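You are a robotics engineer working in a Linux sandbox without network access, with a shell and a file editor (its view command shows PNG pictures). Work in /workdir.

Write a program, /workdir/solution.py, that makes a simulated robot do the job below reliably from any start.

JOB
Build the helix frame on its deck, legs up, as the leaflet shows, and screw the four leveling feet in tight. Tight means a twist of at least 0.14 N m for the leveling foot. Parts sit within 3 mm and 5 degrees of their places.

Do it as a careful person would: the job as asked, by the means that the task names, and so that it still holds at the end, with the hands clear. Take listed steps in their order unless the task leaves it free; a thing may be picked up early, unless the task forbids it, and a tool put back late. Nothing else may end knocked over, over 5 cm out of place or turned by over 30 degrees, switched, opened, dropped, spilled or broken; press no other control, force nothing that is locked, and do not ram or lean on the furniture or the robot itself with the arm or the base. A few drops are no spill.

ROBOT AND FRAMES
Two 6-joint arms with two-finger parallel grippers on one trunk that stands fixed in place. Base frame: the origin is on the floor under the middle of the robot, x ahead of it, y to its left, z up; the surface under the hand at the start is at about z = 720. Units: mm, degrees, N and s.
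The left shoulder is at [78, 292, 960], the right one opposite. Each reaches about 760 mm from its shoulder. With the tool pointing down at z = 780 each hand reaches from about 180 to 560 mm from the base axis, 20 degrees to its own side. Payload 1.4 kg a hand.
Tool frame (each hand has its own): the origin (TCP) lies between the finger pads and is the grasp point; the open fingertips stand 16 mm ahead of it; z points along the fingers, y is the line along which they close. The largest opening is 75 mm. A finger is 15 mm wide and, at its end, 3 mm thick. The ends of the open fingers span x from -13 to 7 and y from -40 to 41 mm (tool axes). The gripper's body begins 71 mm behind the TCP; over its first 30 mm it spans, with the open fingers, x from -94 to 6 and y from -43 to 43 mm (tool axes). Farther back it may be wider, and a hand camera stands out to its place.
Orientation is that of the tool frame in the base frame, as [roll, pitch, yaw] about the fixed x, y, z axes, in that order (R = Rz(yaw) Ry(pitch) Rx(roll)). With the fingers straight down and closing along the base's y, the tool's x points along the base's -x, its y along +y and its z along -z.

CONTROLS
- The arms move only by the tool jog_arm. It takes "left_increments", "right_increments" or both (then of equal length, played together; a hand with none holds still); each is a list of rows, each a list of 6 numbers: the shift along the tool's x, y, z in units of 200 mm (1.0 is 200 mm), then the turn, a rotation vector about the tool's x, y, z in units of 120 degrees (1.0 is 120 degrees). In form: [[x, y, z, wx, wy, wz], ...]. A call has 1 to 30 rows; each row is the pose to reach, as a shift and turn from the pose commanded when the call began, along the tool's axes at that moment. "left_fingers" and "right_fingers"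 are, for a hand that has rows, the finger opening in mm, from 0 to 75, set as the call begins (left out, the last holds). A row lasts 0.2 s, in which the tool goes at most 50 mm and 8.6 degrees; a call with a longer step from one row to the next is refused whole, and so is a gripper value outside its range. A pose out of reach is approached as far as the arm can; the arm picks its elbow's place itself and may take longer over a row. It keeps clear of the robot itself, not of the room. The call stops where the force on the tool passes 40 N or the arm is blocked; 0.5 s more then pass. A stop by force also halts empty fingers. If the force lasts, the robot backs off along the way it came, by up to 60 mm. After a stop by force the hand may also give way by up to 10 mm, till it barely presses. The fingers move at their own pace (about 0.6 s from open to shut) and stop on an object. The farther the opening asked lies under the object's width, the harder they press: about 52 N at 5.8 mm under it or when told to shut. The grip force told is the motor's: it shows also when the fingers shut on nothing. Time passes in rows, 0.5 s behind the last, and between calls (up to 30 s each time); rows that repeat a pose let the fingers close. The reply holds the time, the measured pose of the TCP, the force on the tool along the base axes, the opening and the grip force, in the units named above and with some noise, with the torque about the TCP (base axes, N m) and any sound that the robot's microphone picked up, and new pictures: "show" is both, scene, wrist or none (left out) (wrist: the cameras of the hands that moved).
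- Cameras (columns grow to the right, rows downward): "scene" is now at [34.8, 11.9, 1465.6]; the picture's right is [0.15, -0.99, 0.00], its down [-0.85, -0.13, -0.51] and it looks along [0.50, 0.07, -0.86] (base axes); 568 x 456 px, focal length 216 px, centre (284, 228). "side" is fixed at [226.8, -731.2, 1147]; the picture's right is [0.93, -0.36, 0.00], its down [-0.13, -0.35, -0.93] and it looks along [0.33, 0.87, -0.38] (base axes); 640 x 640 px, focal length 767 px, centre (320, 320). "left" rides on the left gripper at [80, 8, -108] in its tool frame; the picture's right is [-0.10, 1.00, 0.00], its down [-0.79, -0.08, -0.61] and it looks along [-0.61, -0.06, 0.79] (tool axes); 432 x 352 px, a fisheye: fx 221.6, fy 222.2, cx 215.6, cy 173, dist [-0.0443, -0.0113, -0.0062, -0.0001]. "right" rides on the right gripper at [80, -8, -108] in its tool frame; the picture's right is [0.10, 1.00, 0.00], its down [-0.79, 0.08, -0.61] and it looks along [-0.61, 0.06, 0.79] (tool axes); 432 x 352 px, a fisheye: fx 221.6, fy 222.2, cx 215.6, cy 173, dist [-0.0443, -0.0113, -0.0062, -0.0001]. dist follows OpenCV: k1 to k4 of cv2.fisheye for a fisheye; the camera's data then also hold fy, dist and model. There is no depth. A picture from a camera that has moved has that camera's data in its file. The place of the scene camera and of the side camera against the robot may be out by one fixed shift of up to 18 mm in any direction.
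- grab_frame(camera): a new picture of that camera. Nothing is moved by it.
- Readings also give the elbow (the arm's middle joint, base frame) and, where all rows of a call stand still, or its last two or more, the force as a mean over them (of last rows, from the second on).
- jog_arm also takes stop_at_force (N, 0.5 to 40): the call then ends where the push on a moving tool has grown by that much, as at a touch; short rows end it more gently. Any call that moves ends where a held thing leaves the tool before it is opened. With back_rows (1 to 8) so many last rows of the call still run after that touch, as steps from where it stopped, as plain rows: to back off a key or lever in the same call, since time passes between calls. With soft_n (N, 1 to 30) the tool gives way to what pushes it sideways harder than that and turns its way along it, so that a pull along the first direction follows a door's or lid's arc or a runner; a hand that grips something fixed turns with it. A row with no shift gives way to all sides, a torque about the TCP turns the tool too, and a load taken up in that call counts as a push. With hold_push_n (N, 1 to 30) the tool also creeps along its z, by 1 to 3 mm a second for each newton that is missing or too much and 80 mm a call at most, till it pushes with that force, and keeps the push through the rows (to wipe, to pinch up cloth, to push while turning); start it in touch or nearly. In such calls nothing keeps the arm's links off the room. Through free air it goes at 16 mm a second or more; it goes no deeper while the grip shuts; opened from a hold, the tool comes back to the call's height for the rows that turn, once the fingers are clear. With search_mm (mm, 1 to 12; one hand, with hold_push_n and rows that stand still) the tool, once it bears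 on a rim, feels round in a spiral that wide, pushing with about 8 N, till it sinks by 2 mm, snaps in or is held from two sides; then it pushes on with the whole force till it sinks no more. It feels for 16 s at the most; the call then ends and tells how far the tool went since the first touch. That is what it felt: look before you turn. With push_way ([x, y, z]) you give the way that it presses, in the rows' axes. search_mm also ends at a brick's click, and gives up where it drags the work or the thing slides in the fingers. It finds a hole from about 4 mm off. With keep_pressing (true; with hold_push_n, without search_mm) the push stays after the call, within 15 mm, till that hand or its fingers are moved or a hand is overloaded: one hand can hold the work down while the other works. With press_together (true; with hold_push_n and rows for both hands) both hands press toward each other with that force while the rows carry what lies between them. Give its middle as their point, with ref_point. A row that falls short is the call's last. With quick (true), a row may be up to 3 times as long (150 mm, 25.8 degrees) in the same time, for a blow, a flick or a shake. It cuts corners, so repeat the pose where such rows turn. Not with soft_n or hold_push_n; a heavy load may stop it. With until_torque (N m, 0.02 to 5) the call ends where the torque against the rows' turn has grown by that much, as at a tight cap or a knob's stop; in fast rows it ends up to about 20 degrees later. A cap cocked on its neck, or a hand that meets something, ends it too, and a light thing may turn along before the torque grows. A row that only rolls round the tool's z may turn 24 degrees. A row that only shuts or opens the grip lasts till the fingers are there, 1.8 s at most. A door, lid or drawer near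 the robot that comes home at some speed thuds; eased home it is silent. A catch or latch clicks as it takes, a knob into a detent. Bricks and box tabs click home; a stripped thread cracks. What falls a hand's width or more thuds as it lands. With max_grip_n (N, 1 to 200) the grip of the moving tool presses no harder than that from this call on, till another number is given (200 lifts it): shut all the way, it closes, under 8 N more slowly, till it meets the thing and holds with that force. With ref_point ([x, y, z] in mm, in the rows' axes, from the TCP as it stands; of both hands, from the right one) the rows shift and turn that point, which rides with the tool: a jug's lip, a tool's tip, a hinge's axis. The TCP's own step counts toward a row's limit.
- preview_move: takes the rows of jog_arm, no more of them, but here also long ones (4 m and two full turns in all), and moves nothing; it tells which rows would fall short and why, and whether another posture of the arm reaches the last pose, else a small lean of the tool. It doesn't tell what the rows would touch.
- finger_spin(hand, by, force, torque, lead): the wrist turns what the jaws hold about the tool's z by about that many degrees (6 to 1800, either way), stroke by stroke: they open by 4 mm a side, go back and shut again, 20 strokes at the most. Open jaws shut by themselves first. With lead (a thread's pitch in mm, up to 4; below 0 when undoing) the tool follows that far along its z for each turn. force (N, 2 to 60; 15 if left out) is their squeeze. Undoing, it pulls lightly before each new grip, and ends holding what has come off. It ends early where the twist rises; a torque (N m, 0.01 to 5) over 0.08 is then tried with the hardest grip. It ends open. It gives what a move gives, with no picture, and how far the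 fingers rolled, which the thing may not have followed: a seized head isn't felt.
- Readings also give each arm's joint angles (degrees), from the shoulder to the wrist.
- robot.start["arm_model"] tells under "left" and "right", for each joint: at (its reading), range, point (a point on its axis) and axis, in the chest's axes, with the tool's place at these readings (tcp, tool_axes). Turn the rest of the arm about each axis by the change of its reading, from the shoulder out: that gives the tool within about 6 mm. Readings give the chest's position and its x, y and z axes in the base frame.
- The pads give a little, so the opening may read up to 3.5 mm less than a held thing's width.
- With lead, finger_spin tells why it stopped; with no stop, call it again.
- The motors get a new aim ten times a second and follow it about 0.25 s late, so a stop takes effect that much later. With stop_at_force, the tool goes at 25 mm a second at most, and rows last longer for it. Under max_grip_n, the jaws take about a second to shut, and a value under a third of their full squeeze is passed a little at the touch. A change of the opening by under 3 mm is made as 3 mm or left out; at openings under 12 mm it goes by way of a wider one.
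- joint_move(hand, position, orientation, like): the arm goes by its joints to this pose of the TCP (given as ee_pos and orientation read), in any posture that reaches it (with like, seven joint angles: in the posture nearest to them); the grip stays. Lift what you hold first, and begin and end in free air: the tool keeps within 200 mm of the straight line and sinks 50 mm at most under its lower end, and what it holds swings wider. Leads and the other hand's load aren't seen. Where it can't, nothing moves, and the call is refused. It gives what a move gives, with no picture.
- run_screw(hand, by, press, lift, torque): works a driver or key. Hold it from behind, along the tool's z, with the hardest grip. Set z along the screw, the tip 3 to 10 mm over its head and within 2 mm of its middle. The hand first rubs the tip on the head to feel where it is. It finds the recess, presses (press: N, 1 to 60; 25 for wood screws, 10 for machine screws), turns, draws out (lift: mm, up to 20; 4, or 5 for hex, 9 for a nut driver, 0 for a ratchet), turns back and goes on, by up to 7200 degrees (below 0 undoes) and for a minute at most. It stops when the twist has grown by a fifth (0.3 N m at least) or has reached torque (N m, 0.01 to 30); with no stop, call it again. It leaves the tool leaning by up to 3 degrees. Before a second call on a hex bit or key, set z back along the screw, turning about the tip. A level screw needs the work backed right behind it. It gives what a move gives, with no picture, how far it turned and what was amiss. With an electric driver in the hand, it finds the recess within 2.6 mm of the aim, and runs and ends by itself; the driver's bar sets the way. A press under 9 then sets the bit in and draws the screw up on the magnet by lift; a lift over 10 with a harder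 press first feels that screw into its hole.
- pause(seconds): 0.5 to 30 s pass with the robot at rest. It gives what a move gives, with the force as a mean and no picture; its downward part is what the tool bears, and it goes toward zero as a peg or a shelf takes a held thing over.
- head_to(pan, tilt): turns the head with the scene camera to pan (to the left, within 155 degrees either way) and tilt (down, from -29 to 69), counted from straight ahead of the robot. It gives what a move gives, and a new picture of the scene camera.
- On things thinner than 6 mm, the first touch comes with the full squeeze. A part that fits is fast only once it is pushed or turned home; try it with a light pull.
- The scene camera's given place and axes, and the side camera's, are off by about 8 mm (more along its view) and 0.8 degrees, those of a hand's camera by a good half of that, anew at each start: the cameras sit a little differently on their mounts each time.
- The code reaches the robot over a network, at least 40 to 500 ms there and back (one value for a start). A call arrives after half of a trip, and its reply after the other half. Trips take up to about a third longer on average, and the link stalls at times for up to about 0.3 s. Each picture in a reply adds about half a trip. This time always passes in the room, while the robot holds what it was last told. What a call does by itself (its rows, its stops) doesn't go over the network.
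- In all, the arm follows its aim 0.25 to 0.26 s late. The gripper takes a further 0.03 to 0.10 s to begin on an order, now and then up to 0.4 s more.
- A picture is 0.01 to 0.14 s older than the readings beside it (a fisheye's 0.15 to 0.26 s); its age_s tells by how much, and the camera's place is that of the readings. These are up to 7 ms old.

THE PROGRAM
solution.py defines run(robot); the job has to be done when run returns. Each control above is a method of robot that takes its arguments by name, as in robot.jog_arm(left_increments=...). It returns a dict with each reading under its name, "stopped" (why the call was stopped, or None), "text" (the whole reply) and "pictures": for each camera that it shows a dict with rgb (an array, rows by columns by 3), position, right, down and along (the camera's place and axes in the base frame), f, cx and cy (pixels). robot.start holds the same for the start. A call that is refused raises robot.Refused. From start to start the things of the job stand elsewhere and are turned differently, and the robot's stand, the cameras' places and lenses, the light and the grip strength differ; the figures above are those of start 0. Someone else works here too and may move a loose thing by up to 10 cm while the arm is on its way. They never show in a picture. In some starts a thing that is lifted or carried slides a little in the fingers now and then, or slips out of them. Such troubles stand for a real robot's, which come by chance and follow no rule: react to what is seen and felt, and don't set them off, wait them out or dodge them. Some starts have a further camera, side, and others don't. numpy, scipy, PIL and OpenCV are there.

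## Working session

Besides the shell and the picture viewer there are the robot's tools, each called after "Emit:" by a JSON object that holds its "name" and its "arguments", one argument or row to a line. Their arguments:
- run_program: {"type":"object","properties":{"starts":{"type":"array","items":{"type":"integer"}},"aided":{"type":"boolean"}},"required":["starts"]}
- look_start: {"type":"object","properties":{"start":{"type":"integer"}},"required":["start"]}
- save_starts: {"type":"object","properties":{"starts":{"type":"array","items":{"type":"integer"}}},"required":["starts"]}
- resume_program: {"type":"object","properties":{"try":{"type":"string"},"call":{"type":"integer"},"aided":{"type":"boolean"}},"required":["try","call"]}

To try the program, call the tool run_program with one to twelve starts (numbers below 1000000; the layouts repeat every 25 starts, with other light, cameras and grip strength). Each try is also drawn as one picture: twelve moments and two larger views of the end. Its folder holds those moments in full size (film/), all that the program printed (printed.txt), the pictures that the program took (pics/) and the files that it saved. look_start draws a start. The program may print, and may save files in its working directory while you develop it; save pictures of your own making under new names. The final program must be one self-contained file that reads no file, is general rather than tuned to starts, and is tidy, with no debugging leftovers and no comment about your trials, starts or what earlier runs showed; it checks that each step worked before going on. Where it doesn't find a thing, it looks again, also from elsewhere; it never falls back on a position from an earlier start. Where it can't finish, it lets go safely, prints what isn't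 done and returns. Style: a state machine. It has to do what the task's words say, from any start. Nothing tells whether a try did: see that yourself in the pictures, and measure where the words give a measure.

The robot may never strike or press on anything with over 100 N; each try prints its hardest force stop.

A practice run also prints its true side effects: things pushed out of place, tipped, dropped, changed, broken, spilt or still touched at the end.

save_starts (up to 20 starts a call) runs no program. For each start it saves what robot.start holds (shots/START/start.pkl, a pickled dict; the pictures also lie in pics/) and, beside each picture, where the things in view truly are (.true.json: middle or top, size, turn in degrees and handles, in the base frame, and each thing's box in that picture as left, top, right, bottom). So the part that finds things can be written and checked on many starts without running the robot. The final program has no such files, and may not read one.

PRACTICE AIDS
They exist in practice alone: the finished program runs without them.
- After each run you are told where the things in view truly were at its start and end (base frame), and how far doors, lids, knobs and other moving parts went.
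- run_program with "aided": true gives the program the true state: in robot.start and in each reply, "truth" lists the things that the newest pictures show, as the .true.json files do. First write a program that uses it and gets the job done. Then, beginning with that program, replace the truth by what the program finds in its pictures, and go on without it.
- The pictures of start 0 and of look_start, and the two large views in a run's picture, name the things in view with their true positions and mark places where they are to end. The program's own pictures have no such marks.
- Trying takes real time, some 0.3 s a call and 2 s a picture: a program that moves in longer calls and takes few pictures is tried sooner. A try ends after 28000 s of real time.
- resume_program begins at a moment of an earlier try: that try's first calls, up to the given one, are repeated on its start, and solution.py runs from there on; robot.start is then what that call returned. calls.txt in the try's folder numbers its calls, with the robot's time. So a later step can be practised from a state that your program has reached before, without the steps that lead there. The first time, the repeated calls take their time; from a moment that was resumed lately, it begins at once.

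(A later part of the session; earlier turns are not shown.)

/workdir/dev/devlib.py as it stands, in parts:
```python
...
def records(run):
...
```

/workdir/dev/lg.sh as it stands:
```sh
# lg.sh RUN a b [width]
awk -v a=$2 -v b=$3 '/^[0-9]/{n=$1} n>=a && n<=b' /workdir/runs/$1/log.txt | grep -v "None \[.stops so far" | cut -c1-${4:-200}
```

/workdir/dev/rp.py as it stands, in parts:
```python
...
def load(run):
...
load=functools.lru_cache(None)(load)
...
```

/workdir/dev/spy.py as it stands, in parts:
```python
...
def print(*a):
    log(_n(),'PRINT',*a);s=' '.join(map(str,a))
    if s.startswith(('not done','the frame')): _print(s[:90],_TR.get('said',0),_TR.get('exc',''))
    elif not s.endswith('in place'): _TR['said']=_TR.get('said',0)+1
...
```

Emit:
{"name": "run_program", "arguments": {
  "starts": [204,205,208,209,210,213,215,217,220,221,222,226],
  "aided": true
}}

```text
start 204: the program ran to its end; ended at 1550 s after 606 calls; force stops 0; side effects: none; picture: runs/025_start204/film.png
truly, at the start (base frame, mm): frame deck middle [392.0, -58.0, 740.0], turned -100.0 degrees; long joist middle [405.0, 273.0, 751.0], turned 5.0 degrees; cross joist middle [394.0, 398.0, 755.0], turned 5.0 degrees; long joist middle [409.0, 231.0, 751.0], turned 5.0 degrees; cross joist middle [397.0, 357.0, 755.0], turned 5.0 degrees; long joist middle [413.0, 189.0, 751.0], turned 5.0 degrees; cross joist middle [401.0, 315.0, 755.0], turned 5.0 degrees; frame leg middle [269.0, -427.0, 776.0], turned -95.0 degrees; frame leg middle [339.0, -433.0, 776.0], turned -95.0 degrees; frame leg middle [409.0, -438.0, 776.0], turned -95.0 degrees; frame leg middle [479.0, -444.0, 776.0], turned -95.0 degrees; leveling foot middle [272.0, -363.0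, 741.0], turned -37.0 degrees; leveling foot middle [353.0, -278.0, 733.0], turned -168.0 degrees; leveling foot middle [324.0, -391.0, 739.0], turned -123.0 degrees; leveling foot middle [462.0, -274.0, 733.0], turned 1.0 degrees; joist rack middle [403.0, 294.0, 734.0], turned -85.0 degrees
truly, at the end (base frame, mm): frame deck middle [363.0, -54.0, 740.0], turned -100.0 degrees; long joist middle [259.0, -37.0, 745.0], turned -100.0 degrees; cross joist middle [340.0, -188.0, 749.0], turned -10.0 degrees; long joist middle [363.0, -55.0, 745.0], turned -100.0 degrees; cross joist middle [386.0, 79.0, 749.0], turned -10.0 degrees; long joist middle [466.0, -72.0, 745.0], turned -100.0 degrees; cross joist middle [363.0, -54.0, 749.0], turned -10.0 degrees; frame leg middle [430.0, -186.0, 779.0], turned -100.0 degrees; frame leg middle [256.0, -156.0, 779.0], turned -102.0 degrees; frame leg middle [469.0, 48.0, 779.0], turned -11.0 degrees; frame leg middle [296.0, 77.0, 779.0], turned 169.0 degrees; leveling foot middle [430.0, -186.0, 830.0], turned -145.0 degrees; leveling foot middle [256.0, -156.0, 830.0], turned -175.0 degrees; leveling foot middle [469.0, 48.0, 830.0], turned -108.0 degrees; leveling foot middle [296.0, 77.0, 830.0], turned -75.0 degrees; leg rack middle [378.0, -386.0, 731.0], turned -95.0 degrees
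the frame is built and its feet are tight 1

start 205: the program ran to its end; ended at 1524 s after 610 calls; force stops 0; side effects: none; picture: runs/025_start205/film.png
truly, at the start (base frame, mm): frame deck middle [546.0, 80.0, 740.0], turned -90.0 degrees; long joist middle [532.0, 372.0, 751.0], turned -2.0 degrees; cross joist middle [536.0, 498.0, 755.0], turned -2.0 degrees; long joist middle [531.0, 330.0, 751.0], turned -2.0 degrees; cross joist middle [535.0, 456.0, 755.0], turned -2.0 degrees; long joist middle [529.0, 288.0, 751.0], turned -2.0 degrees; cross joist middle [533.0, 414.0, 755.0], turned -2.0 degrees; frame leg middle [391.0, -337.0, 776.0], turned -83.0 degrees; frame leg middle [461.0, -328.0, 776.0], turned -83.0 degrees; frame leg middle [530.0, -319.0, 776.0], turned -83.0 degrees; frame leg middle [599.0, -310.0, 776.0], turned -83.0 degrees; leveling foot middle [589.0, -270.0, 739.0], turned -163.0 degrees; leveling foot middle [562.0, -156.0, 733.0], turned -147.0 degrees; leveling foot middle [453.0, -204.0, 737.0], turned -140.0 degrees; leveling foot middle [462.0, -271.0, 739.0], turned -84.0 degrees; joist rack middle [533.0, 393.0, 734.0], turned -92.0 degrees
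truly, at the end (base frame, mm): frame deck middle [426.0, 87.0, 740.0], turned -90.0 degrees; long joist middle [531.0, 87.0, 745.0], turned -90.0 degrees; cross joist middle [425.0, -48.0, 749.0], turned 0.0 degrees; long joist middle [426.0, 87.0, 745.0], turned -90.0 degrees; cross joist middle [426.0, 87.0, 749.0], turned 0.0 degrees; long joist middle [321.0, 87.0, 745.0], turned -90.0 degrees; cross joist middle [426.0, 222.0, 749.0], turned 0.0 degrees; frame leg middle [339.0, 206.0, 779.0], turned 0.0 degrees; frame leg middle [514.0, 205.0, 779.0], turned 0.0 degrees; frame leg middle [337.0, -31.0, 779.0], turned 179.0 degrees; frame leg middle [514.0, -31.0, 779.0], turned 0.0 degrees; leveling foot middle [514.0, 205.0, 830.0], turned 10.0 degrees; leveling foot middle [514.0, -31.0, 830.0], turned -94.0 degrees; leveling foot middle [339.0, 206.0, 830.0], turned -149.0 degrees; leveling foot middle [337.0, -31.0, 830.0], turned -122.0 degrees; leg rack middle [489.0, -274.0, 731.0], turned -83.0 degrees
the frame is built and its feet are tight 2

start 208: the program ran to its end; ended at 1574 s after 587 calls; force stops 0; side effects: none; picture: runs/025_start208/film.png
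truly, at the start (base frame, mm): frame deck middle [401.0, -109.0, 740.0], turned -90.0 degrees; long joist middle [381.0, 189.0, 751.0], turned 0.0 degrees; cross joist middle [382.0, 315.0, 755.0], turned 0.0 degrees; long joist middle [381.0, 147.0, 751.0], turned 0.0 degrees; cross joist middle [382.0, 273.0, 755.0], turned 0.0 degrees; long joist middle [381.0, 105.0, 751.0], turned 0.0 degrees; cross joist middle [381.0, 231.0, 755.0], turned 0.0 degrees; frame leg middle [278.0, -443.0, 776.0], turned -99.0 degrees; frame leg middle [347.0, -454.0, 776.0], turned -99.0 degrees; frame leg middle [417.0, -464.0, 776.0], turned -99.0 degrees; frame leg middle [486.0, -475.0, 776.0], turned -99.0 degrees; leveling foot middle [293.0, -344.0, 743.0], turned -99.0 degrees; leveling foot middle [351.0, -408.0, 739.0], turned -126.0 degrees; leveling foot middle [448.0, -426.0, 739.0], turned -90.0 degrees; leveling foot middle [484.0, -315.0, 733.0], turned -105.0 degrees; leg rack middle [390.0, -410.0, 731.0], turned -99.0 degrees
truly, at the end (base frame, mm): frame deck middle [341.0, -115.0, 740.0], turned -91.0 degrees; long joist middle [236.0, -113.0, 745.0], turned -91.0 degrees; cross joist middle [343.0, 20.0, 749.0], turned -1.0 degrees; long joist middle [341.0, -115.0, 745.0], turned -91.0 degrees; cross joist middle [341.0, -115.0, 749.0], turned -1.0 degrees; long joist middle [446.0, -117.0, 745.0], turned 89.0 degrees; cross joist middle [338.0, -250.0, 749.0], turned -1.0 degrees; frame leg middle [427.0, -235.0, 779.0], turned -91.0 degrees; frame leg middle [251.0, -231.0, 779.0], turned -93.0 degrees; frame leg middle [431.0, 2.0, 779.0], turned -91.0 degrees; frame leg middle [255.0, 5.0, 779.0], turned 178.0 degrees; leveling foot middle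 [427.0, -235.0, 830.0], turned 179.0 degrees; leveling foot middle [431.0, 2.0, 830.0], turned -90.0 degrees; leveling foot middle [255.0, 5.0, 830.0], turned -156.0 degrees; leveling foot middle [251.0, -231.0, 830.0], turned -144.0 degrees; leg rack middle [389.0, -409.0, 731.0], turned -99.0 degrees
the frame is built and its feet are tight 0

start 209: the program ran to its end; ended at 1586 s after 588 calls; force stops 0; side effects: none; picture: runs/025_start209/film.png
truly, at the start (base frame, mm): frame deck middle [469.0, -111.0, 740.0], turned -175.0 degrees; long joist middle [417.0, 201.0, 751.0], turned -6.0 degrees; cross joist middle [430.0, 327.0, 755.0], turned -6.0 degrees; long joist middle [412.0, 160.0, 751.0], turned -6.0 degrees; cross joist middle [425.0, 285.0, 755.0], turned -6.0 degrees; long joist middle [408.0, 118.0, 751.0], turned -6.0 degrees; cross joist middle [421.0, 243.0, 755.0], turned -6.0 degrees; frame leg middle [310.0, -456.0, 776.0], turned -97.0 degrees; frame leg middle [380.0, -465.0, 776.0], turned -97.0 degrees; frame leg middle [449.0, -473.0, 776.0], turned -97.0 degrees; frame leg middle [519.0, -482.0, 776.0], turned -97.0 degrees; leveling foot middle [434.0, -424.0, 739.0], turned 5.0 degrees; leveling foot middle [343.0, -276.0, 733.0], turned -3.0 degrees; leveling foot middle [360.0, -405.0, 739.0], turned 159.0 degrees; leveling foot middle [530.0, -429.0, 739.0], turned 139.0 degrees; leg rack middle [421.0, -420.0, 731.0], turned -97.0 degrees
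truly, at the end (base frame, mm): frame deck middle [382.0, -95.0, 740.0], turned -175.0 degrees; long joist middle [373.0, 10.0, 745.0], turned 5.0 degrees; cross joist middle [517.0, -84.0, 749.0], turned -85.0 degrees; long joist middle [382.0, -95.0, 745.0], turned 5.0 degrees; cross joist middle [382.0, -95.0, 749.0], turned -85.0 degrees; long joist middle [391.0, -200.0, 745.0], turned 5.0 degrees; cross joist middle [247.0, -107.0, 749.0], turned -85.0 degrees; frame leg middle [272.0, -193.0, 779.0], turned -85.0 degrees; frame leg middle [257.0, -18.0, 779.0], turned -85.0 degrees; frame leg middle [507.0, -173.0, 779.0], turned -177.0 degrees; frame leg middle [492.0, 3.0, 779.0], turned 4.0 degrees; leveling foot middle [492.0, 3.0, 830.0], turned 136.0 degrees; leveling foot middle [257.0, -18.0, 830.0], turned 54.0 degrees; leveling foot middle [272.0, -193.0, 830.0], turned 80.0 degrees; leveling foot middle [507.0, -173.0, 830.0], turned -16.0 degrees; leg rack middle [420.0, -420.0, 731.0], turned -97.0 degrees
the frame is built and its feet are tight 0

start 210: the program ran to its end; ended at 1659 s after 621 calls; force stops 0; side effects: none; picture: runs/025_start210/film.png
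truly, at the start (base frame, mm): frame deck middle [408.0, -117.0, 740.0], turned 8.0 degrees; long joist middle [410.0, 195.0, 751.0], turned -2.0 degrees; cross joist middle [415.0, 321.0, 755.0], turned -2.0 degrees; long joist middle [408.0, 153.0, 751.0], turned -2.0 degrees; cross joist middle [413.0, 279.0, 755.0], turned -2.0 degrees; long joist middle [407.0, 111.0, 751.0], turned -2.0 degrees; cross joist middle [412.0, 237.0, 755.0], turned -2.0 degrees; frame leg middle [262.0, -451.0, 776.0], turned -94.0 degrees; frame leg middle [332.0, -455.0, 776.0], turned -94.0 degrees; frame leg middle [402.0, -460.0, 776.0], turned -94.0 degrees; frame leg middle [472.0, -465.0, 776.0], turned -94.0 degrees; leveling foot middle [276.0, -321.0, 739.0], turned 100.0 degrees; leveling foot middle [358.0, -293.0, 735.0], turned 23.0 degrees; leveling foot middle [427.0, -396.0, 739.0], turned -51.0 degrees; leveling foot middle [483.0, -389.0, 737.0], turned 48.0 degrees; leg rack middle [371.0, -408.0, 731.0], turned -94.0 degrees
truly, at the end (base frame, mm): frame deck middle [409.0, -117.0, 740.0], turned 7.0 degrees; long joist middle [396.0, -13.0, 745.0], turned 7.0 degrees; cross joist middle [543.0, -99.0, 749.0], turned 97.0 degrees; long joist middle [409.0, -117.0, 745.0], turned 7.0 degrees; cross joist middle [409.0, -117.0, 749.0], turned -83.0 degrees; long joist middle [422.0, -221.0, 745.0], turned 7.0 degrees; cross joist middle [275.0, -134.0, 749.0], turned -83.0 degrees; frame leg middle [303.0, -220.0, 779.0], turned -84.0 degrees; frame leg middle [281.0, -45.0, 779.0], turned -84.0 degrees; frame leg middle [537.0, -189.0, 779.0], turned -173.0 degrees; frame leg middle [515.0, -14.0, 779.0], turned -84.0 degrees; leveling foot middle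 [303.0, -220.0, 830.0], turned -176.0 degrees; leveling foot middle [281.0, -45.0, 830.0], turned 77.0 degrees; leveling foot middle [537.0, -189.0, 830.0], turned -100.0 degrees; leveling foot middle [515.0, -14.0, 830.0], turned 30.0 degrees; leg rack middle [370.0, -408.0, 731.0], turned -94.0 degrees
the frame is built and its feet are tight 1

start 213: the program ran to its end; ended at 1818 s after 659 calls; force stops 0; side effects: none; picture: runs/025_start213/film.png
truly, at the start (base frame, mm): frame deck middle [461.0, -41.0, 740.0], turned 172.0 degrees; long joist middle [455.0, 268.0, 751.0], turned -1.0 degrees; cross joist middle [456.0, 394.0, 755.0], turned -1.0 degrees; long joist middle [454.0, 226.0, 751.0], turned -1.0 degrees; cross joist middle [456.0, 352.0, 755.0], turned -1.0 degrees; long joist middle [453.0, 184.0, 751.0], turned -1.0 degrees; cross joist middle [455.0, 310.0, 755.0], turned -1.0 degrees; frame leg middle [401.0, -420.0, 776.0], turned -86.0 degrees; frame leg middle [471.0, -415.0, 776.0], turned -86.0 degrees; frame leg middle [540.0, -410.0, 776.0], turned -86.0 degrees; frame leg middle [610.0, -405.0, 776.0], turned -86.0 degrees; leveling foot middle [403.0, -379.0, 739.0], turned 30.0 degrees; leveling foot middle [580.0, -357.0, 739.0], turned 65.0 degrees; leveling foot middle [519.0, -278.0, 739.0], turned 80.0 degrees; leveling foot middle [575.0, -259.0, 739.0], turned -35.0 degrees; joist rack middle [455.0, 289.0, 734.0], turned -91.0 degrees
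truly, at the end (base frame, mm): frame deck middle [388.0, -38.0, 740.0], turned 171.0 degrees; long joist middle [403.0, 66.0, 745.0], turned -8.0 degrees; cross joist middle [388.0, -39.0, 749.0], turned -99.0 degrees; long joist middle [387.0, -38.0, 745.0], turned -8.0 degrees; cross joist middle [521.0, -58.0, 749.0], turned -99.0 degrees; long joist middle [372.0, -142.0, 745.0], turned -8.0 degrees; cross joist middle [253.0, -19.0, 749.0], turned -99.0 degrees; frame leg middle [257.0, -108.0, 779.0], turned -101.0 degrees; frame leg middle [284.0, 66.0, 779.0], turned -99.0 degrees; frame leg middle [518.0, 31.0, 779.0], turned 81.0 degrees; frame leg middle [491.0, -143.0, 779.0], turned -9.0 degrees; leveling foot middle [284.0, 66.0, 830.0], turned 158.0 degrees; leveling foot middle [518.0, 31.0, 830.0], turned 172.0 degrees; leveling foot middle [257.0, -108.0, 830.0], turned -25.0 degrees; leveling foot middle [491.0, -143.0, 830.0], turned -64.0 degrees; joist rack middle [455.0, 289.0, 734.0], turned -91.0 degrees
the frame is built and its feet are tight 4

start 215: the program ran to its end; ended at 1771 s after 646 calls; force stops 0; side effects: none; picture: runs/025_start215/film.png
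truly, at the start (base frame, mm): frame deck middle [529.0, -24.0, 740.0], turned 171.0 degrees; long joist middle [559.0, 290.0, 751.0], turned 8.0 degrees; cross joist middle [542.0, 415.0, 755.0], turned 8.0 degrees; long joist middle [564.0, 249.0, 751.0], turned 8.0 degrees; cross joist middle [547.0, 373.0, 755.0], turned 8.0 degrees; long joist middle [570.0, 207.0, 751.0], turned 8.0 degrees; cross joist middle [553.0, 332.0, 755.0], turned 8.0 degrees; frame leg middle [415.0, -368.0, 776.0], turned -87.0 degrees; frame leg middle [485.0, -364.0, 776.0], turned -87.0 degrees; frame leg middle [555.0, -360.0, 776.0], turned -87.0 degrees; frame leg middle [624.0, -356.0, 776.0], turned -87.0 degrees; leveling foot middle [498.0, -215.0, 739.0], turned -94.0 degrees; leveling foot middle [438.0, -319.0, 739.0], turned 47.0 degrees; leveling foot middle [501.0, -295.0, 739.0], turned 74.0 degrees; leveling foot middle [635.0, -221.0, 739.0], turned -172.0 degrees; joist rack middle [556.0, 311.0, 734.0], turned -82.0 degrees
truly, at the end (base frame, mm): frame deck middle [436.0, -20.0, 740.0], turned 172.0 degrees; long joist middle [451.0, 84.0, 745.0], turned -9.0 degrees; cross joist middle [569.0, -40.0, 749.0], turned -98.0 degrees; long joist middle [436.0, -20.0, 745.0], turned -9.0 degrees; cross joist middle [436.0, -20.0, 749.0], turned -98.0 degrees; long joist middle [420.0, -124.0, 745.0], turned -9.0 degrees; cross joist middle [302.0, 1.0, 749.0], turned -98.0 degrees; frame leg middle [306.0, -90.0, 779.0], turned -99.0 degrees; frame leg middle [332.0, 85.0, 779.0], turned -99.0 degrees; frame leg middle [566.0, 50.0, 779.0], turned -8.0 degrees; frame leg middle [540.0, -124.0, 779.0], turned -8.0 degrees; leveling foot middle [332.0, 85.0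, 830.0], turned -33.0 degrees; leveling foot middle [306.0, -90.0, 830.0], turned -54.0 degrees; leveling foot middle [566.0, 50.0, 830.0], turned 62.0 degrees; leveling foot middle [540.0, -124.0, 830.0], turned -169.0 degrees; leg rack middle [516.0, -312.0, 731.0], turned -87.0 degrees
the frame is built and its feet are tight 2

start 217: the program ran to its end; ended at 1956 s after 691 calls; force stops 0; side effects: none; picture: runs/025_start217/film.png
truly, at the start (base frame, mm): frame deck middle [510.0, -39.0, 740.0], turned -90.0 degrees; long joist middle [497.0, 255.0, 751.0], turned 2.0 degrees; cross joist middle [493.0, 381.0, 755.0], turned 2.0 degrees; long joist middle [498.0, 213.0, 751.0], turned 2.0 degrees; cross joist middle [494.0, 339.0, 755.0], turned 2.0 degrees; long joist middle [500.0, 172.0, 751.0], turned 2.0 degrees; cross joist middle [495.0, 297.0, 755.0], turned 2.0 degrees; frame leg middle [365.0, -405.0, 776.0], turned -90.0 degrees; frame leg middle [435.0, -405.0, 776.0], turned -90.0 degrees; frame leg middle [505.0, -405.0, 776.0], turned -90.0 degrees; frame leg middle [575.0, -405.0, 776.0], turned -90.0 degrees; leveling foot middle [439.0, -236.0, 733.0], turned 153.0 degrees; leveling foot middle [456.0, -363.0, 739.0], turned -77.0 degrees; leveling foot middle [352.0, -207.0, 733.0], turned 27.0 degrees; leveling foot middle [529.0, -273.0, 739.0], turned -114.0 degrees; leg rack middle [470.0, -355.0, 731.0], turned -90.0 degrees
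truly, at the end (base frame, mm): frame deck middle [457.0, -30.0, 740.0], turned -92.0 degrees; long joist middle [352.0, -27.0, 745.0], turned -92.0 degrees; cross joist middle [462.0, 105.0, 749.0], turned -2.0 degrees; long joist middle [457.0, -31.0, 745.0], turned -92.0 degrees; cross joist middle [457.0, -30.0, 749.0], turned -2.0 degrees; long joist middle [562.0, -34.0, 745.0], turned -92.0 degrees; cross joist middle [452.0, -166.0, 749.0], turned -2.0 degrees; frame leg middle [541.0, -152.0, 779.0], turned -92.0 degrees; frame leg middle [365.0, -145.0, 779.0], turned -94.0 degrees; frame leg middle [373.0, 91.0, 779.0], turned -92.0 degrees; frame leg middle [549.0, 85.0, 779.0], turned -93.0 degrees; leveling foot middle [373.0, 91.0, 830.0], turned 72.0 degrees; leveling foot middle [541.0, -152.0, 830.0], turned 99.0 degrees; leveling foot middle [549.0, 85.0, 830.0], turned -52.0 degrees; leveling foot middle [365.0, -145.0, 830.0], turned 152.0 degrees; leg rack middle [470.0, -355.0, 731.0], turned -90.0 degrees
the frame is built and its feet are tight 1

start 220: the program ran to its end; ended at 1885 s after 666 calls; force stops 0; side effects: none; picture: runs/025_start220/film.png
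truly, at the start (base frame, mm): frame deck middle [576.0, -106.0, 740.0], turned -89.0 degrees; long joist middle [566.0, 210.0, 751.0], turned -6.0 degrees; cross joist middle [580.0, 335.0, 755.0], turned -6.0 degrees; long joist middle [561.0, 168.0, 751.0], turned -6.0 degrees; cross joist middle [575.0, 294.0, 755.0], turned -6.0 degrees; long joist middle [557.0, 127.0, 751.0], turned -6.0 degrees; cross joist middle [571.0, 252.0, 755.0], turned -6.0 degrees; frame leg middle [451.0, -485.0, 776.0], turned -82.0 degrees; frame leg middle [521.0, -475.0, 776.0], turned -82.0 degrees; frame leg middle [590.0, -465.0, 776.0], turned -82.0 degrees; frame leg middle [659.0, -456.0, 776.0], turned -82.0 degrees; leveling foot middle [515.0, -319.0, 733.0], turned -15.0 degrees; leveling foot middle [544.0, -423.0, 739.0], turned -159.0 degrees; leveling foot middle [576.0, -366.0, 743.0], turned -82.0 degrees; leveling foot middle [634.0, -402.0, 739.0], turned -67.0 degrees; joist rack middle [568.0, 231.0, 734.0], turned -96.0 degrees
truly, at the end (base frame, mm): frame deck middle [469.0, -112.0, 740.0], turned -92.0 degrees; long joist middle [469.0, -111.0, 745.0], turned -92.0 degrees; cross joist middle [472.0, 24.0, 749.0], turned -2.0 degrees; long joist middle [364.0, -108.0, 745.0], turned -92.0 degrees; cross joist middle [468.0, -112.0, 749.0], turned -2.0 degrees; long joist middle [574.0, -115.0, 745.0], turned -92.0 degrees; cross joist middle [465.0, -247.0, 749.0], turned -2.0 degrees; frame leg middle [377.0, -227.0, 779.0], turned -93.0 degrees; frame leg middle [384.0, 9.0, 779.0], turned -95.0 degrees; frame leg middle [553.0, -233.0, 779.0], turned -92.0 degrees; frame leg middle [560.0, 4.0, 779.0], turned 177.0 degrees; leveling foot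 middle [384.0, 9.0, 830.0], turned -58.0 degrees; leveling foot middle [377.0, -227.0, 830.0], turned -50.0 degrees; leveling foot middle [560.0, 4.0, 830.0], turned -18.0 degrees; leveling foot middle [553.0, -233.0, 830.0], turned -17.0 degrees; leg rack middle [549.0, -421.0, 731.0], turned -82.0 degrees
the frame is built and its feet are tight 0

start 221: the program ran to its end; ended at 1595 s after 609 calls; force stops 0; side effects: none; picture: runs/025_start221/film.png
truly, at the start (base frame, mm): frame deck middle [387.0, -85.0, 740.0], turned 171.0 degrees; long joist middle [366.0, 198.0, 751.0], turned 0.0 degrees; cross joist middle [366.0, 324.0, 755.0], turned 0.0 degrees; long joist middle [365.0, 156.0, 751.0], turned 0.0 degrees; cross joist middle [366.0, 282.0, 755.0], turned 0.0 degrees; long joist middle [365.0, 114.0, 751.0], turned 0.0 degrees; cross joist middle [366.0, 240.0, 755.0], turned 0.0 degrees; frame leg middle [259.0, -474.0, 776.0], turned -89.0 degrees; frame leg middle [329.0, -473.0, 776.0], turned -89.0 degrees; frame leg middle [399.0, -472.0, 776.0], turned -89.0 degrees; frame leg middle [469.0, -471.0, 776.0], turned -89.0 degrees; leveling foot middle [304.0, -326.0, 739.0], turned -114.0 degrees; leveling foot middle [393.0, -282.0, 733.0], turned -6.0 degrees; leveling foot middle [404.0, -427.0, 739.0], turned -13.0 degrees; leveling foot middle [492.0, -415.0, 739.0], turned -165.0 degrees; leg rack middle [363.0, -422.0, 731.0], turned -89.0 degrees
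truly, at the end (base frame, mm): frame deck middle [386.0, -85.0, 740.0], turned 170.0 degrees; long joist middle [406.0, 19.0, 745.0], turned -11.0 degrees; cross joist middle [386.0, -85.0, 749.0], turned -100.0 degrees; long joist middle [387.0, -85.0, 745.0], turned -11.0 degrees; cross joist middle [520.0, -110.0, 749.0], turned -100.0 degrees; long joist middle [368.0, -188.0, 745.0], turned -11.0 degrees; cross joist middle [254.0, -60.0, 749.0], turned -100.0 degrees; frame leg middle [254.0, -149.0, 779.0], turned -101.0 degrees; frame leg middle [286.0, 24.0, 779.0], turned -102.0 degrees; frame leg middle [487.0, -193.0, 779.0], turned -104.0 degrees; frame leg middle [518.0, -19.0, 779.0], turned -11.0 degrees; leveling foot middle [286.0, 24.0, 830.0], turned -171.0 degrees; leveling foot middle [254.0, -149.0, 830.0], turned -17.0 degrees; leveling foot middle [518.0, -19.0, 830.0], turned 86.0 degrees; leveling foot middle [487.0, -193.0, 830.0], turned 135.0 degrees; leg rack middle [363.0, -422.0, 731.0], turned -89.0 degrees
the frame is built and its feet are tight 0

start 222: the program ran to its end; ended at 1729 s after 613 calls; force stops 0; side effects: none; picture: runs/025_start222/film.png
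truly, at the start (base frame, mm): frame deck middle [523.0, -149.0, 740.0], turned -87.0 degrees; long joist middle [487.0, 165.0, 751.0], turned -2.0 degrees; cross joist middle [491.0, 290.0, 755.0], turned -2.0 degrees; long joist middle [486.0, 123.0, 751.0], turned -2.0 degrees; cross joist middle [490.0, 248.0, 755.0], turned -2.0 degrees; long joist middle [485.0, 81.0, 751.0], turned -2.0 degrees; cross joist middle [489.0, 207.0, 755.0], turned -2.0 degrees; frame leg middle [363.0, -525.0, 776.0], turned -91.0 degrees; frame leg middle [433.0, -526.0, 776.0], turned -91.0 degrees; frame leg middle [503.0, -527.0, 776.0], turned -91.0 degrees; frame leg middle [573.0, -527.0, 776.0], turned -91.0 degrees; leveling foot middle [377.0, -355.0, 733.0], turned 24.0 degrees; leveling foot middle [367.0, -466.0, 739.0], turned -94.0 degrees; leveling foot middle [454.0, -351.0, 733.0], turned -4.0 degrees; leveling foot middle [580.0, -463.0, 739.0], turned 70.0 degrees; leg rack middle [469.0, -476.0, 731.0], turned -91.0 degrees
truly, at the end (base frame, mm): frame deck middle [376.0, -148.0, 740.0], turned -89.0 degrees; long joist middle [376.0, -149.0, 745.0], turned -89.0 degrees; cross joist middle [378.0, -284.0, 749.0], turned 1.0 degrees; long joist middle [271.0, -151.0, 745.0], turned -89.0 degrees; cross joist middle [376.0, -148.0, 749.0], turned 1.0 degrees; long joist middle [481.0, -146.0, 745.0], turned 91.0 degrees; cross joist middle [373.0, -13.0, 749.0], turned 1.0 degrees; frame leg middle [285.0, -32.0, 779.0], turned -89.0 degrees; frame leg middle [290.0, -269.0, 779.0], turned -89.0 degrees; frame leg middle [461.0, -28.0, 779.0], turned -89.0 degrees; frame leg middle [467.0, -265.0, 779.0], turned -89.0 degrees; leveling foot middle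 [461.0, -28.0, 830.0], turned 86.0 degrees; leveling foot middle [290.0, -269.0, 830.0], turned -152.0 degrees; leveling foot middle [285.0, -32.0, 830.0], turned 124.0 degrees; leveling foot middle [467.0, -265.0, 830.0], turned -169.0 degrees; leg rack middle [468.0, -476.0, 731.0], turned -91.0 degrees
the frame is built and its feet are tight 0

start 226: the program ran to its end; ended at 2054 s after 699 calls; force stops 0; side effects: none; picture: runs/025_start226/film.png
truly, at the start (base frame, mm): frame deck middle [538.0, -117.0, 740.0], turned -5.0 degrees; long joist middle [553.0, 219.0, 751.0], turned -7.0 degrees; cross joist middle [569.0, 344.0, 755.0], turned -7.0 degrees; long joist middle [547.0, 177.0, 751.0], turned -7.0 degrees; cross joist middle [563.0, 302.0, 755.0], turned -7.0 degrees; long joist middle [542.0, 136.0, 751.0], turned -7.0 degrees; cross joist middle [558.0, 261.0, 755.0], turned -7.0 degrees; frame leg middle [456.0, -454.0, 776.0], turned -89.0 degrees; frame leg middle [526.0, -453.0, 776.0], turned -89.0 degrees; frame leg middle [596.0, -451.0, 776.0], turned -89.0 degrees; frame leg middle [666.0, -450.0, 776.0], turned -89.0 degrees; leveling foot middle [565.0, -387.0, 739.0], turned 64.0 degrees; leveling foot middle [512.0, -272.0, 733.0], turned 136.0 degrees; leveling foot middle [585.0, -306.0, 739.0], turned -176.0 degrees; leveling foot middle [657.0, -409.0, 739.0], turned 84.0 degrees; leg rack middle [560.0, -402.0, 731.0], turned -89.0 degrees
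truly, at the end (base frame, mm): frame deck middle [422.0, -99.0, 740.0], turned -5.0 degrees; long joist middle [431.0, 5.0, 745.0], turned -5.0 degrees; cross joist middle [422.0, -100.0, 749.0], turned -95.0 degrees; long joist middle [421.0, -99.0, 745.0], turned -5.0 degrees; cross joist middle [556.0, -112.0, 749.0], turned -96.0 degrees; long joist middle [411.0, -204.0, 745.0], turned -5.0 degrees; cross joist middle [287.0, -87.0, 749.0], turned -96.0 degrees; frame leg middle [295.0, -176.0, 779.0], turned -96.0 degrees; frame leg middle [312.0, -1.0, 779.0], turned -95.0 degrees; frame leg middle [531.0, -198.0, 779.0], turned -6.0 degrees; frame leg middle [548.0, -23.0, 779.0], turned -96.0 degrees; leveling foot middle [295.0, -176.0, 830.0], turned 86.0 degrees; leveling foot middle [312.0, -1.0, 830.0], turned 134.0 degrees; leveling foot middle [531.0, -198.0, 830.0], turned -168.0 degrees; leveling foot middle [548.0, -23.0, 830.0], turned -166.0 degrees; leg rack middle [560.0, -402.0, 731.0], turned -89.0 degrees
the frame is built and its feet are tight 1
```

```bash
cd /workdir/dev; cat src/25_parts.py | head -90; for d in ../runs/025_*; do echo $d; grep -E "PRINT|  ! |DROP|EXC" $d/log.txt | grep -v "stops so far" | grep -v "in place" | grep -v "frame is built" | cut -c1-170; done
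```

```text
# ---------------------------------------------------------------- the parts of the kit

TABLE = 720.0
DECK_TOP = 9.0
FRAME_TOP = DECK_TOP + 40
LONG_ROWS, CROSS_ROWS = (-105.0, 0.0, 105.0), (-135.0, 0.0, 135.0)
POCKETS = [(x, y) for x in (-118.0, 118.0) for y in (-88.0, 88.0)]
LEG_HEIGHT, LEG_WIDTH = 100.0, 24.0
JOIST_WIDTH = 9.0
RACK_FLOOR = 6.0
HEAD, HEAD_RADIUS, STUD, STUD_RADIUS = 13.5, 15.0, 12.0, 4.0  # a foot's origin is the middle of its head
THREAD = 5.0  # how high a foot stands over its seat before it is turned


def top_edges(points, along, face):
    return face[:, 2] > 0.5


def make_deck():
    boxes = [box(span(0, 330), span(0, 270), (0, DECK_TOP))]
    for i, j in itertools.product((1, -1), repeat=2):
        boxes += [box((i * 96.5, i * 105.5), (j * 66.5, j * 99), (DECK_TOP, 41)),
                  box((i * 105.5, i * 129), (j * 66.5, j * 75.5), (DECK_TOP, 41))]
    slots = [box(span(x, 30.4), span(y, 9.3), (-1, DECK_TOP + 0.01)) for x in (-60, 60) for y in LONG_ROWS]
    return Shape(boxes, slots, 3.0, lambda p: np.where(p[:, 2:] < 20, ORANGE, (0, 0.6, 0.8)), top_edges)


def make_joist(long):
    """A joist along x, with the origin in the middle of its top. Among other wood only its top shows well."""
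    thick = span(0, JOIST_WIDTH)
    if long:
        boxes = [box(span(0, 320), thick, (-40, 0))] + [box(span(x, 30), thick, (-47, -40)) for x in (-60, 60)]
        notches = [box(span(x, 9.6), thick, (-20, 1)) for x in CROSS_ROWS]
    else:
        boxes = [box(span(0, 260), thick, (-40, 0))]
        notches = [box(span(x, 9.6), thick, (-41, -20)) for x in LONG_ROWS]
    joist = Shape(boxes, notches, 3.0, keep=lambda points, along, face: points[:, 2] > -0.1)
    joist.whole, joist.astray = Shape(boxes, notches, 3.0), Shape(boxes, notches, 3.0)
    joist.astray.signed[:] = False
    return joist


def make_leg():
    """A leg with the origin in the middle of its top, where a grey insert with a dark hole sits."""
    leg = Shape([box(span(0, LEG_WIDTH), span(0, LEG_WIDTH), (-LEG_HEIGHT, 0))], step=2.5)
    leg.signed[:] = False
    leg.add_ring(9.2, (-0.6, 0, 0.8))
    leg.add_ring(4.15, np.negative(LIGHT))
    return leg


DECK, LEG = make_deck(), make_leg()
LONG_JOIST, CROSS_JOIST = make_joist(True), make_joist(False)
FOOT = Shape([box(span(0, a), span(0, b), span(0, HEAD)) for a, b in ((30, 12), (23, 23), (12, 30))]
             + [box(span(0, 2 * STUD_RADIUS), span(0, 2 * STUD_RADIUS), (-HEAD / 2 - STUD, 0))],
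             keep=lambda p, along, face: np.zeros(len(p), bool))
JOIST_RACK = Shape([box(span(0, 340), span(0, 250), (0, RACK_FLOOR))], step=5.0, tint=ORANGE, keep=top_edges,
                   extras=[box(span(x, 20), span(0, 250), (0, 28)) for x in (-90, 90)])
LEG_RACK = Shape([box(span(0, 280), span(0, 200), (0, RACK_FLOOR)),
                  box(span(0, 260), span(-50, 50), (RACK_FLOOR, 22)),
                  box(span(0, 260), span(50, 24), (RACK_FLOOR, 22))],
                 step=4.0, tint=lambda p: np.where(p[:, 2:] < 10, ORANGE, LIGHT), keep=top_edges)
JOIST_BERTHS = [("long joist" if i < 3 else "cross joist", shift(0, 42 * i - 105, 55)) for i in range(6)]
LEG_BERTHS = [shift(x, -50, RACK_FLOOR + LEG_HEIGHT) for x in (-105, -35, 35, 105)]

# ---------------------------------------------------------------- the gripper

FINGER_Z = [-52, -45, -30, -15, -10, -5, 5, 14]
FINGER_THICKNESS = [23.85, 21.3, 15.0, 8.65, 7.0, 6.2, 4.4, 2.75]
FINGER_FRONT = 6.5


def make_finger(side):
    """What the hand's camera sees of a finger's outline, with the pad at y = 0."""
    z = np.arange(13.5, -52, -1.5)
    outer = np.c_[z * 0 + FINGER_FRONT, side * np.interp(z, FINGER_Z, FINGER_THICKNESS), z]
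    back = np.linspace((-12.7, 0, 6), (-27.8, 0, -16), 22)
    tip = np.linspace((FINGER_FRONT, side * 0.6, 14.6), (FINGER_FRONT, side * 1.4, 14.6), 3)
    lines = [(outer, EX, side * EY), (back, -side * EY, (-0.82, 0, 0.57)), (tip, EX, EZ)]
    along = np.vstack([np.gradient(line, axis=0) for line, _, _ in lines])
    face, flank = (np.vstack([np.tile(entry[i], (len(entry[0]), 1)) for entry in lines]) for i in (1, 2))
    along /= np.linalg.norm(along, axis=1)[:, None]
    return Outline(np.vstack([outer, back, tip]), along, face, flank, (-0.7, -0.55, -0.4), black=True)


FINGERS = {side: make_finger(side) for side in (1, -1)}


def make_hand_points():
    """Points on the surface of one finger (pad at y = 0, outer side toward +y) and of the body."""
../runs/025_start204
384 PRINT the foot didn't go home
../runs/025_start205
70 PRINT the long joist lies otherwise in the fingers than thought
74 PRINT the long joist lies otherwise in the fingers than thought
../runs/025_start208
../runs/025_start209
../runs/025_start210
274 PRINT the foot didn't go home
../runs/025_start213
138 PRINT the cross joist lies otherwise in the fingers than thought
255 PRINT the other hand doesn't see the foot where it should be
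260 PRINT the other hand doesn't see the foot where it should be
311 PRINT the foot didn't go home
../runs/025_start215
204 PRINT the leg didn't go home
208 PRINT the leg lies otherwise in the fingers than thought
../runs/025_start217
377   ! jog_arm stopped in row 2 (left hand): the held thing left the tool; the commanded pose is now the measured one ['stopped in row 2 (left hand): the held thing left
379 PRINT the fingers are off the foot
../runs/025_start220
../runs/025_start221
../runs/025_start222
../runs/025_start226
436 PRINT the other hand doesn't see the foot where it should be
```

```bash
cd /workdir/dev; cat rec.py; grep -n "def records" -A14 devlib.py; ls ../runs/025_start221
```

```text
import pickle as _pk, time as _tm
class Recorder:
    """dev only: logs every call and reply"""
    def __init__(self, robot):
        self._r=robot; self.start=robot.start; self.Refused=robot.Refused; self.f=open('rec.pkl','wb'); self.n=0
        _pk.dump(('start',{},self.slim(robot.start)),self.f); self.f.flush()
    def slim(self,r):
        r=dict(r)
        if r.get('pictures'):
            r['pictures']={c:dict(p,rgb=cv2.imencode('.png',np.ascontiguousarray(p['rgb']))[1]) for c,p in r['pictures'].items()}
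        return r
    def __getattr__(self,name):
        def call(**k):
            r=getattr(self._r,name)(**k); self.n+=1
            _pk.dump((name,k,self.slim(r)),self.f); self.f.flush(); return r
        return call
_LOG=open('log.txt','a') if not globals().get('OFFLINE') else None
def log(*a):
    np.set_printoptions(precision=2,suppress=True,linewidth=200)
    _LOG.write(" ".join(map(str,a))+"\n");_LOG.flush()
30:def records(run):
31-    import glob
32-    d=run if os.path.isdir(str(run)) else glob.glob(f'/workdir/runs/{run}*')[0]
33-    out=[];f=open(d+'/rec.pkl','rb')
34-    while True:
35-        try: n,k,r=pickle.load(f)
36-        except Exception: break
37-        for p in (r.get('pictures') or {}).values(): p['rgb']=cv2.imdecode(p['rgb'],1)
38-        out.append((n,k,r))
39-    return out
calls.txt
film
film.png
log.txt
obs.stream
pics
printed.txt
rec.pkl
solution.py
```

```bash
cd /workdir/dev; cat > fin.py <<'E'
import pickle,glob,sys,numpy as np
def last(d):
    f=open(d+'/rec.pkl','rb');T={};seq=[]
    while True:
        try: n,k,r=pickle.load(f)
        except Exception: break
        if r.get('truth') and r.get('pictures'): seq.append(r['truth'])
    return seq
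for d in sorted(glob.glob('/workdir/runs/'+sys.argv[1]+'*')):
    seq=last(d);tr=[t for t in seq if sum(x['name']=='frame leg' for x in t)>=3 and any(x['name']=='frame deck' for x in t)][-1]
    dk=[t for t in tr if t['name']=='frame deck'][0]
    if d.endswith('204'): print(tr[0],tr[-1])
    print(d[-12:],[(round((t['yaw']-dk['yaw']+45)%90-45,1),t['tilt']) for t in tr if t['name']=='frame leg'],[(round((t['yaw']-dk['yaw']+45)%90-45,1),t['tilt']) for t in tr if 'joist' in t['name'] and 'rack' not in t['name']])
E
python3 fin.py 025; python3 fin.py 024
```

```text
{'name': 'frame deck', 'centre': [363.0, -54.0, 740.0], 'size': [330.0, 270.0, 41.0], 'yaw': -100.0, 'tilt': 0, 'foot_top_z': [720.0, 761.0]} {'name': 'joist rack', 'centre': [403.0, 294.0, 734.0], 'size': [250.0, 340.0, 28.0], 'yaw': -85.0, 'tilt': 0, 'foot_top_z': [720.0, 748.0]}
025_start204 [(0.0, 0), (-2.0, 0), (-1.0, 0), (-1.0, 0)] [(0.0, 0), (0.0, 0), (0.0, 0), (0.0, 0), (0.0, 0), (0.0, 0)]
025_start205 [(0.0, 0), (0.0, 0), (-1.0, 0), (0.0, 0)] [(0.0, 0), (0.0, 0), (0.0, 0), (0.0, 0), (0.0, 0), (0.0, 0)]
025_start208 [(0.0, 0), (-2.0, 0), (0.0, 0), (-1.0, 0)] [(0.0, 0), (0.0, 0), (0.0, 0), (0.0, 0), (0.0, 0), (0.0, 0)]
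025_start209 [(0.0, 0), (0.0, 0), (-2.0, 0), (-1.0, 0)] [(0.0, 0), (0.0, 0), (0.0, 0), (0.0, 0), (0.0, 0), (0.0, 0)]
025_start210 [(-1.0, 0), (-1.0, 0), (0.0, 0), (-1.0, 0)] [(0.0, 0), (0.0, 0), (0.0, 0), (0.0, 0), (0.0, 0), (0.0, 0)]
025_start213 [(-2.0, 0), (0.0, 0), (0.0, 0), (0.0, 0)] [(1.0, 0), (0.0, 0), (1.0, 0), (0.0, 0), (1.0, 0), (0.0, 0)]
025_start215 [(-1.0, 0), (-1.0, 0), (0.0, 0), (0.0, 0)] [(-1.0, 0), (0.0, 0), (-1.0, 0), (0.0, 0), (-1.0, 0), (0.0, 0)]
025_start217 [(0.0, 0), (-2.0, 0), (0.0, 0), (-1.0, 0)] [(0.0, 0), (0.0, 0), (0.0, 0), (0.0, 0), (0.0, 0), (0.0, 0)]
025_start220 [(-1.0, 0), (-3.0, 0), (0.0, 0), (-1.0, 0)] [(0.0, 0), (0.0, 0), (0.0, 0), (0.0, 0), (0.0, 0), (0.0, 0)]
025_start221 [(-1.0, 0), (-2.0, 0), (-4.0, 0), (-1.0, 0)] [(-1.0, 0), (0.0, 0), (-1.0, 0), (0.0, 0), (-1.0, 0), (0.0, 0)]
025_start222 [(0.0, 0), (0.0, 0), (0.0, 0), (0.0, 0)] [(0.0, 0), (0.0, 0), (0.0, 0), (0.0, 0), (0.0, 0), (0.0, 0)]
025_start226 [(-1.0, 0), (0.0, 0), (-1.0, 0), (-1.0, 0)] [(0.0, 0), (0.0, 0), (0.0, 0), (-1.0, 0), (0.0, 0), (-1.0, 0)]
024_start180 [(0.0, 0), (0.0, 0), (-2.0, 0), (0.0, 0)] [(0.0, 0), (0.0, 0), (0.0, 0), (0.0, 0), (0.0, 0), (0.0, 0)]
024_start182 [(-1.0, 0), (0.0, 0), (-1.0, 0), (-3.0, 0)] [(-1.0, 0), (0.0, 0), (-1.0, 0), (0.0, 0), (0.0, 0), (0.0, 0)]
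024_start183 [(-1.0, 0), (-1.0, 0), (0.0, 0), (-3.0, 0)] [(0.0, 0), (0.0, 0), (0.0, 0), (0.0, 0), (0.0, 0), (0.0, 0)]
024_start185 [(0.0, 0), (-1.0, 0), (0.0, 0), (0.0, 0)] [(0.0, 0), (0.0, 0), (0.0, 0), (0.0, 0), (0.0, 0), (0.0, 0)]
024_start190 [(-30.0, 0), (-30.0, 0), (-29.0, 0), (-30.0, 0)] [(0.0, 140), (0.0, 143), (0.0, 143), (-40.0, 24), (0.0, 143), (0.0, 143)]
024_start192 [(-1.0, 0), (-2.0, 0), (-1.0, 0), (-1.0, 0)] [(0.0, 0), (0.0, 0), (0.0, 0), (0.0, 0), (0.0, 0), (0.0, 0)]
024_start194 [(-2.0, 0), (-1.0, 0), (-3.0, 0), (0.0, 0)] [(0.0, 0), (0.0, 0), (0.0, 0), (0.0, 0), (0.0, 0), (0.0, 0)]
024_start195 [(-3.0, 0), (-1.0, 0), (0.0, 0), (0.0, 0)] [(0.0, 0), (0.0, 0), (0.0, 0), (0.0, 0), (0.0, 0), (0.0, 0)]
024_start197 [(-1.0, 0), (0.0, 0), (0.0, 0), (0.0, 0)] [(0.0, 0), (0.0, 0), (0.0, 0), (0.0, 0), (0.0, 0), (0.0, 0)]
024_start199 [(0.0, 0), (0.0, 0), (-1.0, 0), (-1.0, 0)] [(0.0, 0), (0.0, 0), (0.0, 0), (0.0, 0), (0.0, 0), (0.0, 0)]
024_start201 [(0.0, 0), (-1.0, 0), (2.0, 0), (0.0, 0)] [(0.0, 0), (0.0, 0), (0.0, 0), (0.0, 0), (0.0, 0), (0.0, 0)]
024_start203 [(-1.0, 0), (-1.0, 0), (-1.0, 0), (-4.0, 0)] [(0.0, 0), (0.0, 0), (0.0, 0), (0.0, 0), (0.0, 0), (0.0, 0)]
```

```bash
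cd /workdir/dev; for r in 021 022 023; do python3 fin.py $r 2>/dev/null | sed 's/\] \[.*//' ; done | grep -o "(-\?[0-9.]*, [0-9]*)" | sort | uniq -c | sort -k1 -n -r | head -20; sh lg.sh 025_start217 366 385 200
```

```text
     39 (0.0, 0)
     26 (-1.0, 0)
     14 (-2.0, 0)
     10 (-3.0, 0)
      4 (9.0, 0)
      2 (1.0, 0)
      1 (-4.0, 0)
366   torque 0.09 1431 lag6 -0.9 F [-3.6 1.0 1.0] 27.8
367   torque 0.14 1443 lag6 -0.9 F [-3.8 1.6 0.5] 27.8
368   torque 0.12 1455 lag6 -1.3 F [1.0 0.2 2.9] 27.6
369   torque 0.21 1467 lag6 -1.9 F [-4.4 1.7 0.8] 27.6
370   torque 0.16 1479 lag6 -0.9 F [-6.5 2.5 0.1] 27.4
372 look l   ok 0.86/498 inn [0.3 -0.9 -0.2 -0.2 0.0 0.2] | leg 0.55/32 d[0.1 -0.1 -0.0 -0.0 -0.0 -0.0] T est-true [0.6 0.6 -0.1] z779 tilt 0/0
377   ! jog_arm stopped in row 2 (left hand): the held thing left the tool; the commanded pose is now the measured one ['stopped in row 2 (left hand): the held thing left the tool; the commanded pose 
379 PRINT the fingers are off the foot
379 == choose t=1133 cpu=85 tries=3.0 
379 == study t=1133 cpu=85 tries=3.25 
382 look l  W ok 0.85/709 inn [-2.5 -2.1 0.4 -0.4 -0.1 -0.5]
383 look l  W ok 0.88/932 inn [1.9 0.8 -0.1 -0.3 -0.3 0.4]
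384 look l  W ok 0.88/423 inn [-1.8 1.4 -1.2 -0.0 0.1 -0.3]
    fit_known 3 (3.0, 8.0) 1.11 [0.1 0.0 1.0 555.2 92.1 835.6]
384   moved foot [0.5 0.2 -5.1 0.0 0.0 0.0] T est-true [0.7 0.5 -0.4] z830 tilt 0/0
384   examine foot True [556.3 91.1 840.8]
384 == choose t=1149 cpu=87 tries=3.25 
384 == screw t=1149 cpu=87 tries=3.5 
  stroke left 24 [45.] [-90.]
```

```bash
cd /workdir/dev; sh lg.sh 025_start217 355 400 160 | cut -c1-160; python3 - <<'E'
from devlib import *
R=records('025_start217')
for i in range(370,380):
    n,k,r=R[i];print(i,n,{a:(b if not a.endswith('increments') else len(b)) for a,b in k.items()},r.get('left_opening'),r.get('left_grasp_force'),r.get('left_torque'),r.get('left_contact_force'))
E
```

```text
355 look l   ok 0.89/526 inn [-0.2 1.1 -0.8 0.0 -0.0 -0.1] | leg 0.67/39 d[-0.0 -0.0 -0.0 0.0 0.0 -0.1] T est-true [0.5 0.8 -0.1] z779 tilt 0/0
360   torque 0.09 1359 lag6 -0.5 F [2.6 -2.5 3.8] 27.8
361   torque 0.11 1371 lag6 -0.5 F [4.8 -4.2 2.8] 27.8
362   torque 0.08 1383 lag6 -0.4 F [3.0 -2.7 2.0] 27.8
363   torque 0.10 1395 lag6 -0.4 F [3.4 -2.0 2.0] 27.8
364   torque 0.06 1407 lag6 -0.5 F [-1.2 0.0 1.5] 27.8
365   torque 0.12 1419 lag6 -0.6 F [-1.8 1.1 1.8] 27.8
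366   torque 0.09 1431 lag6 -0.9 F [-3.6 1.0 1.0] 27.8
367   torque 0.14 1443 lag6 -0.9 F [-3.8 1.6 0.5] 27.8
368   torque 0.12 1455 lag6 -1.3 F [1.0 0.2 2.9] 27.6
369   torque 0.21 1467 lag6 -1.9 F [-4.4 1.7 0.8] 27.6
370   torque 0.16 1479 lag6 -0.9 F [-6.5 2.5 0.1] 27.4
372 look l   ok 0.86/498 inn [0.3 -0.9 -0.2 -0.2 0.0 0.2] | leg 0.55/32 d[0.1 -0.1 -0.0 -0.0 -0.0 -0.0] T est-true [0.6 0.6 -0.1] z779 tilt 0/0
377   ! jog_arm stopped in row 2 (left hand): the held thing left the tool; the commanded pose is now the measured one ['stopped in row 2 (left hand): the held 
379 PRINT the fingers are off the foot
379 == choose t=1133 cpu=85 tries=3.0 
379 == study t=1133 cpu=85 tries=3.25 
382 look l  W ok 0.85/709 inn [-2.5 -2.1 0.4 -0.4 -0.1 -0.5]
383 look l  W ok 0.88/932 inn [1.9 0.8 -0.1 -0.3 -0.3 0.4]
384 look l  W ok 0.88/423 inn [-1.8 1.4 -1.2 -0.0 0.1 -0.3]
    fit_known 3 (3.0, 8.0) 1.11 [0.1 0.0 1.0 555.2 92.1 835.6]
384   moved foot [0.5 0.2 -5.1 0.0 0.0 0.0] T est-true [0.7 0.5 -0.4] z830 tilt 0/0
384   examine foot True [556.3 91.1 840.8]
384 == choose t=1149 cpu=87 tries=3.25 
384 == screw t=1149 cpu=87 tries=3.5 
  stroke left 24 [45.] [-90.]
386 look l  W ok 0.83/547 inn [0.4 3.3 -0.7 -0.1 -0.1 0.1] | leg 0.68/32 d[0.6 -0.6 0.0 -0.1 -0.1 0.4] T est-true [1.3 -0.0 -0.1] z779 tilt 0/0
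388 look l   ok 0.86/502 inn [-0.2 -1.2 -4.5 -0.2 -0.0 0.1] | leg 0.65/40 d[-0.2 0.1 -0.0 0.1 0.1 -0.0] T est-true [1.0 0.2 -0.1] z779 tilt 0/0
391   torque 0.20 1503 lag6 -1.2 F [4.7 -3.5 2.6] 27.4
392   torque 0.10 1515 lag6 -0.8 F [4.1 -2.7 2.9] 27.4
393   torque 0.17 1527 lag6 -0.8 F [1.3 -1.0 2.7] 27.4
394   torque 0.19 1539 lag6 -1.2 F [4.4 -2.7 2.2] 27.4
395 == tighten t=1175 cpu=88 tries=3.5 
396 look l   ok 0.85/581 inn [-0.0 -1.2 -0.1 -0.3 -0.1 -0.0] | leg 0.48/21 d[-0.0 -0.1 -0.0 0.0 -0.0 0.0] T est-true [1.0 0.1 -0.1] z779 tilt 0/0
398   torque 0.10 1541 lag6 -0.4 F [5.1 -2.8 1.9] 27.6
399   torque 0.27 1544 lag6 -1.1 F [5.5 -2.7 1.3] 27.6
400   torque 0.27 1546 lag6 -1.7 F [2.5 -2.2 0.4] 27.6
370 jog_arm {'quick': True, 'left_increments': 2} 27.4 13.9 [0.0, -0.07, 0.11] [-6.5, 2.5, 0.1]
371 jog_arm {'left_fingers': 50.0, 'left_increments': 3} 50.5 0.0 [0.03, 0.04, 0.0] [3.8, -1.5, 0.0]
372 jog_arm {'quick': True, 'show': 'wrist', 'left_increments': 19} 50.5 0.0 [-0.02, 0.04, 0.0] [2.7, -1.8, -0.2]
373 jog_arm {'left_increments': 14} 50.5 0.0 [0.01, 0.02, 0.0] [1.7, -1.7, 0.5]
374 jog_arm {'left_increments': 16} 50.5 0.1 [0.04, 0.02, 0.0] [4.7, -2.9, -0.1]
375 jog_arm {'left_increments': 16} 50.5 0.2 [-0.06, -0.01, 0.02] [-3.9, 2.6, -1.1]
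376 jog_arm {'max_grip_n': 15, 'left_fingers': 0.0, 'left_increments': 3} 27.1 14.1 [-0.01, 0.01, 0.0] [1.2, -0.8, 0.4]
377 jog_arm {'quick': True, 'left_increments': 2} 11.7 1.5 [-0.03, -0.03, 0.06] [-4.5, 0.8, 2.2]
378 jog_arm {'left_fingers': 50.0, 'left_increments': 3} 50.1 0.0 [0.03, 0.04, 0.0] [1.8, -0.8, 1.1]
379 jog_arm {'left_increments': 8} 50.1 0.0 [-0.05, 0.01, 0.03] [-1.8, 0.4, -1.0]
```

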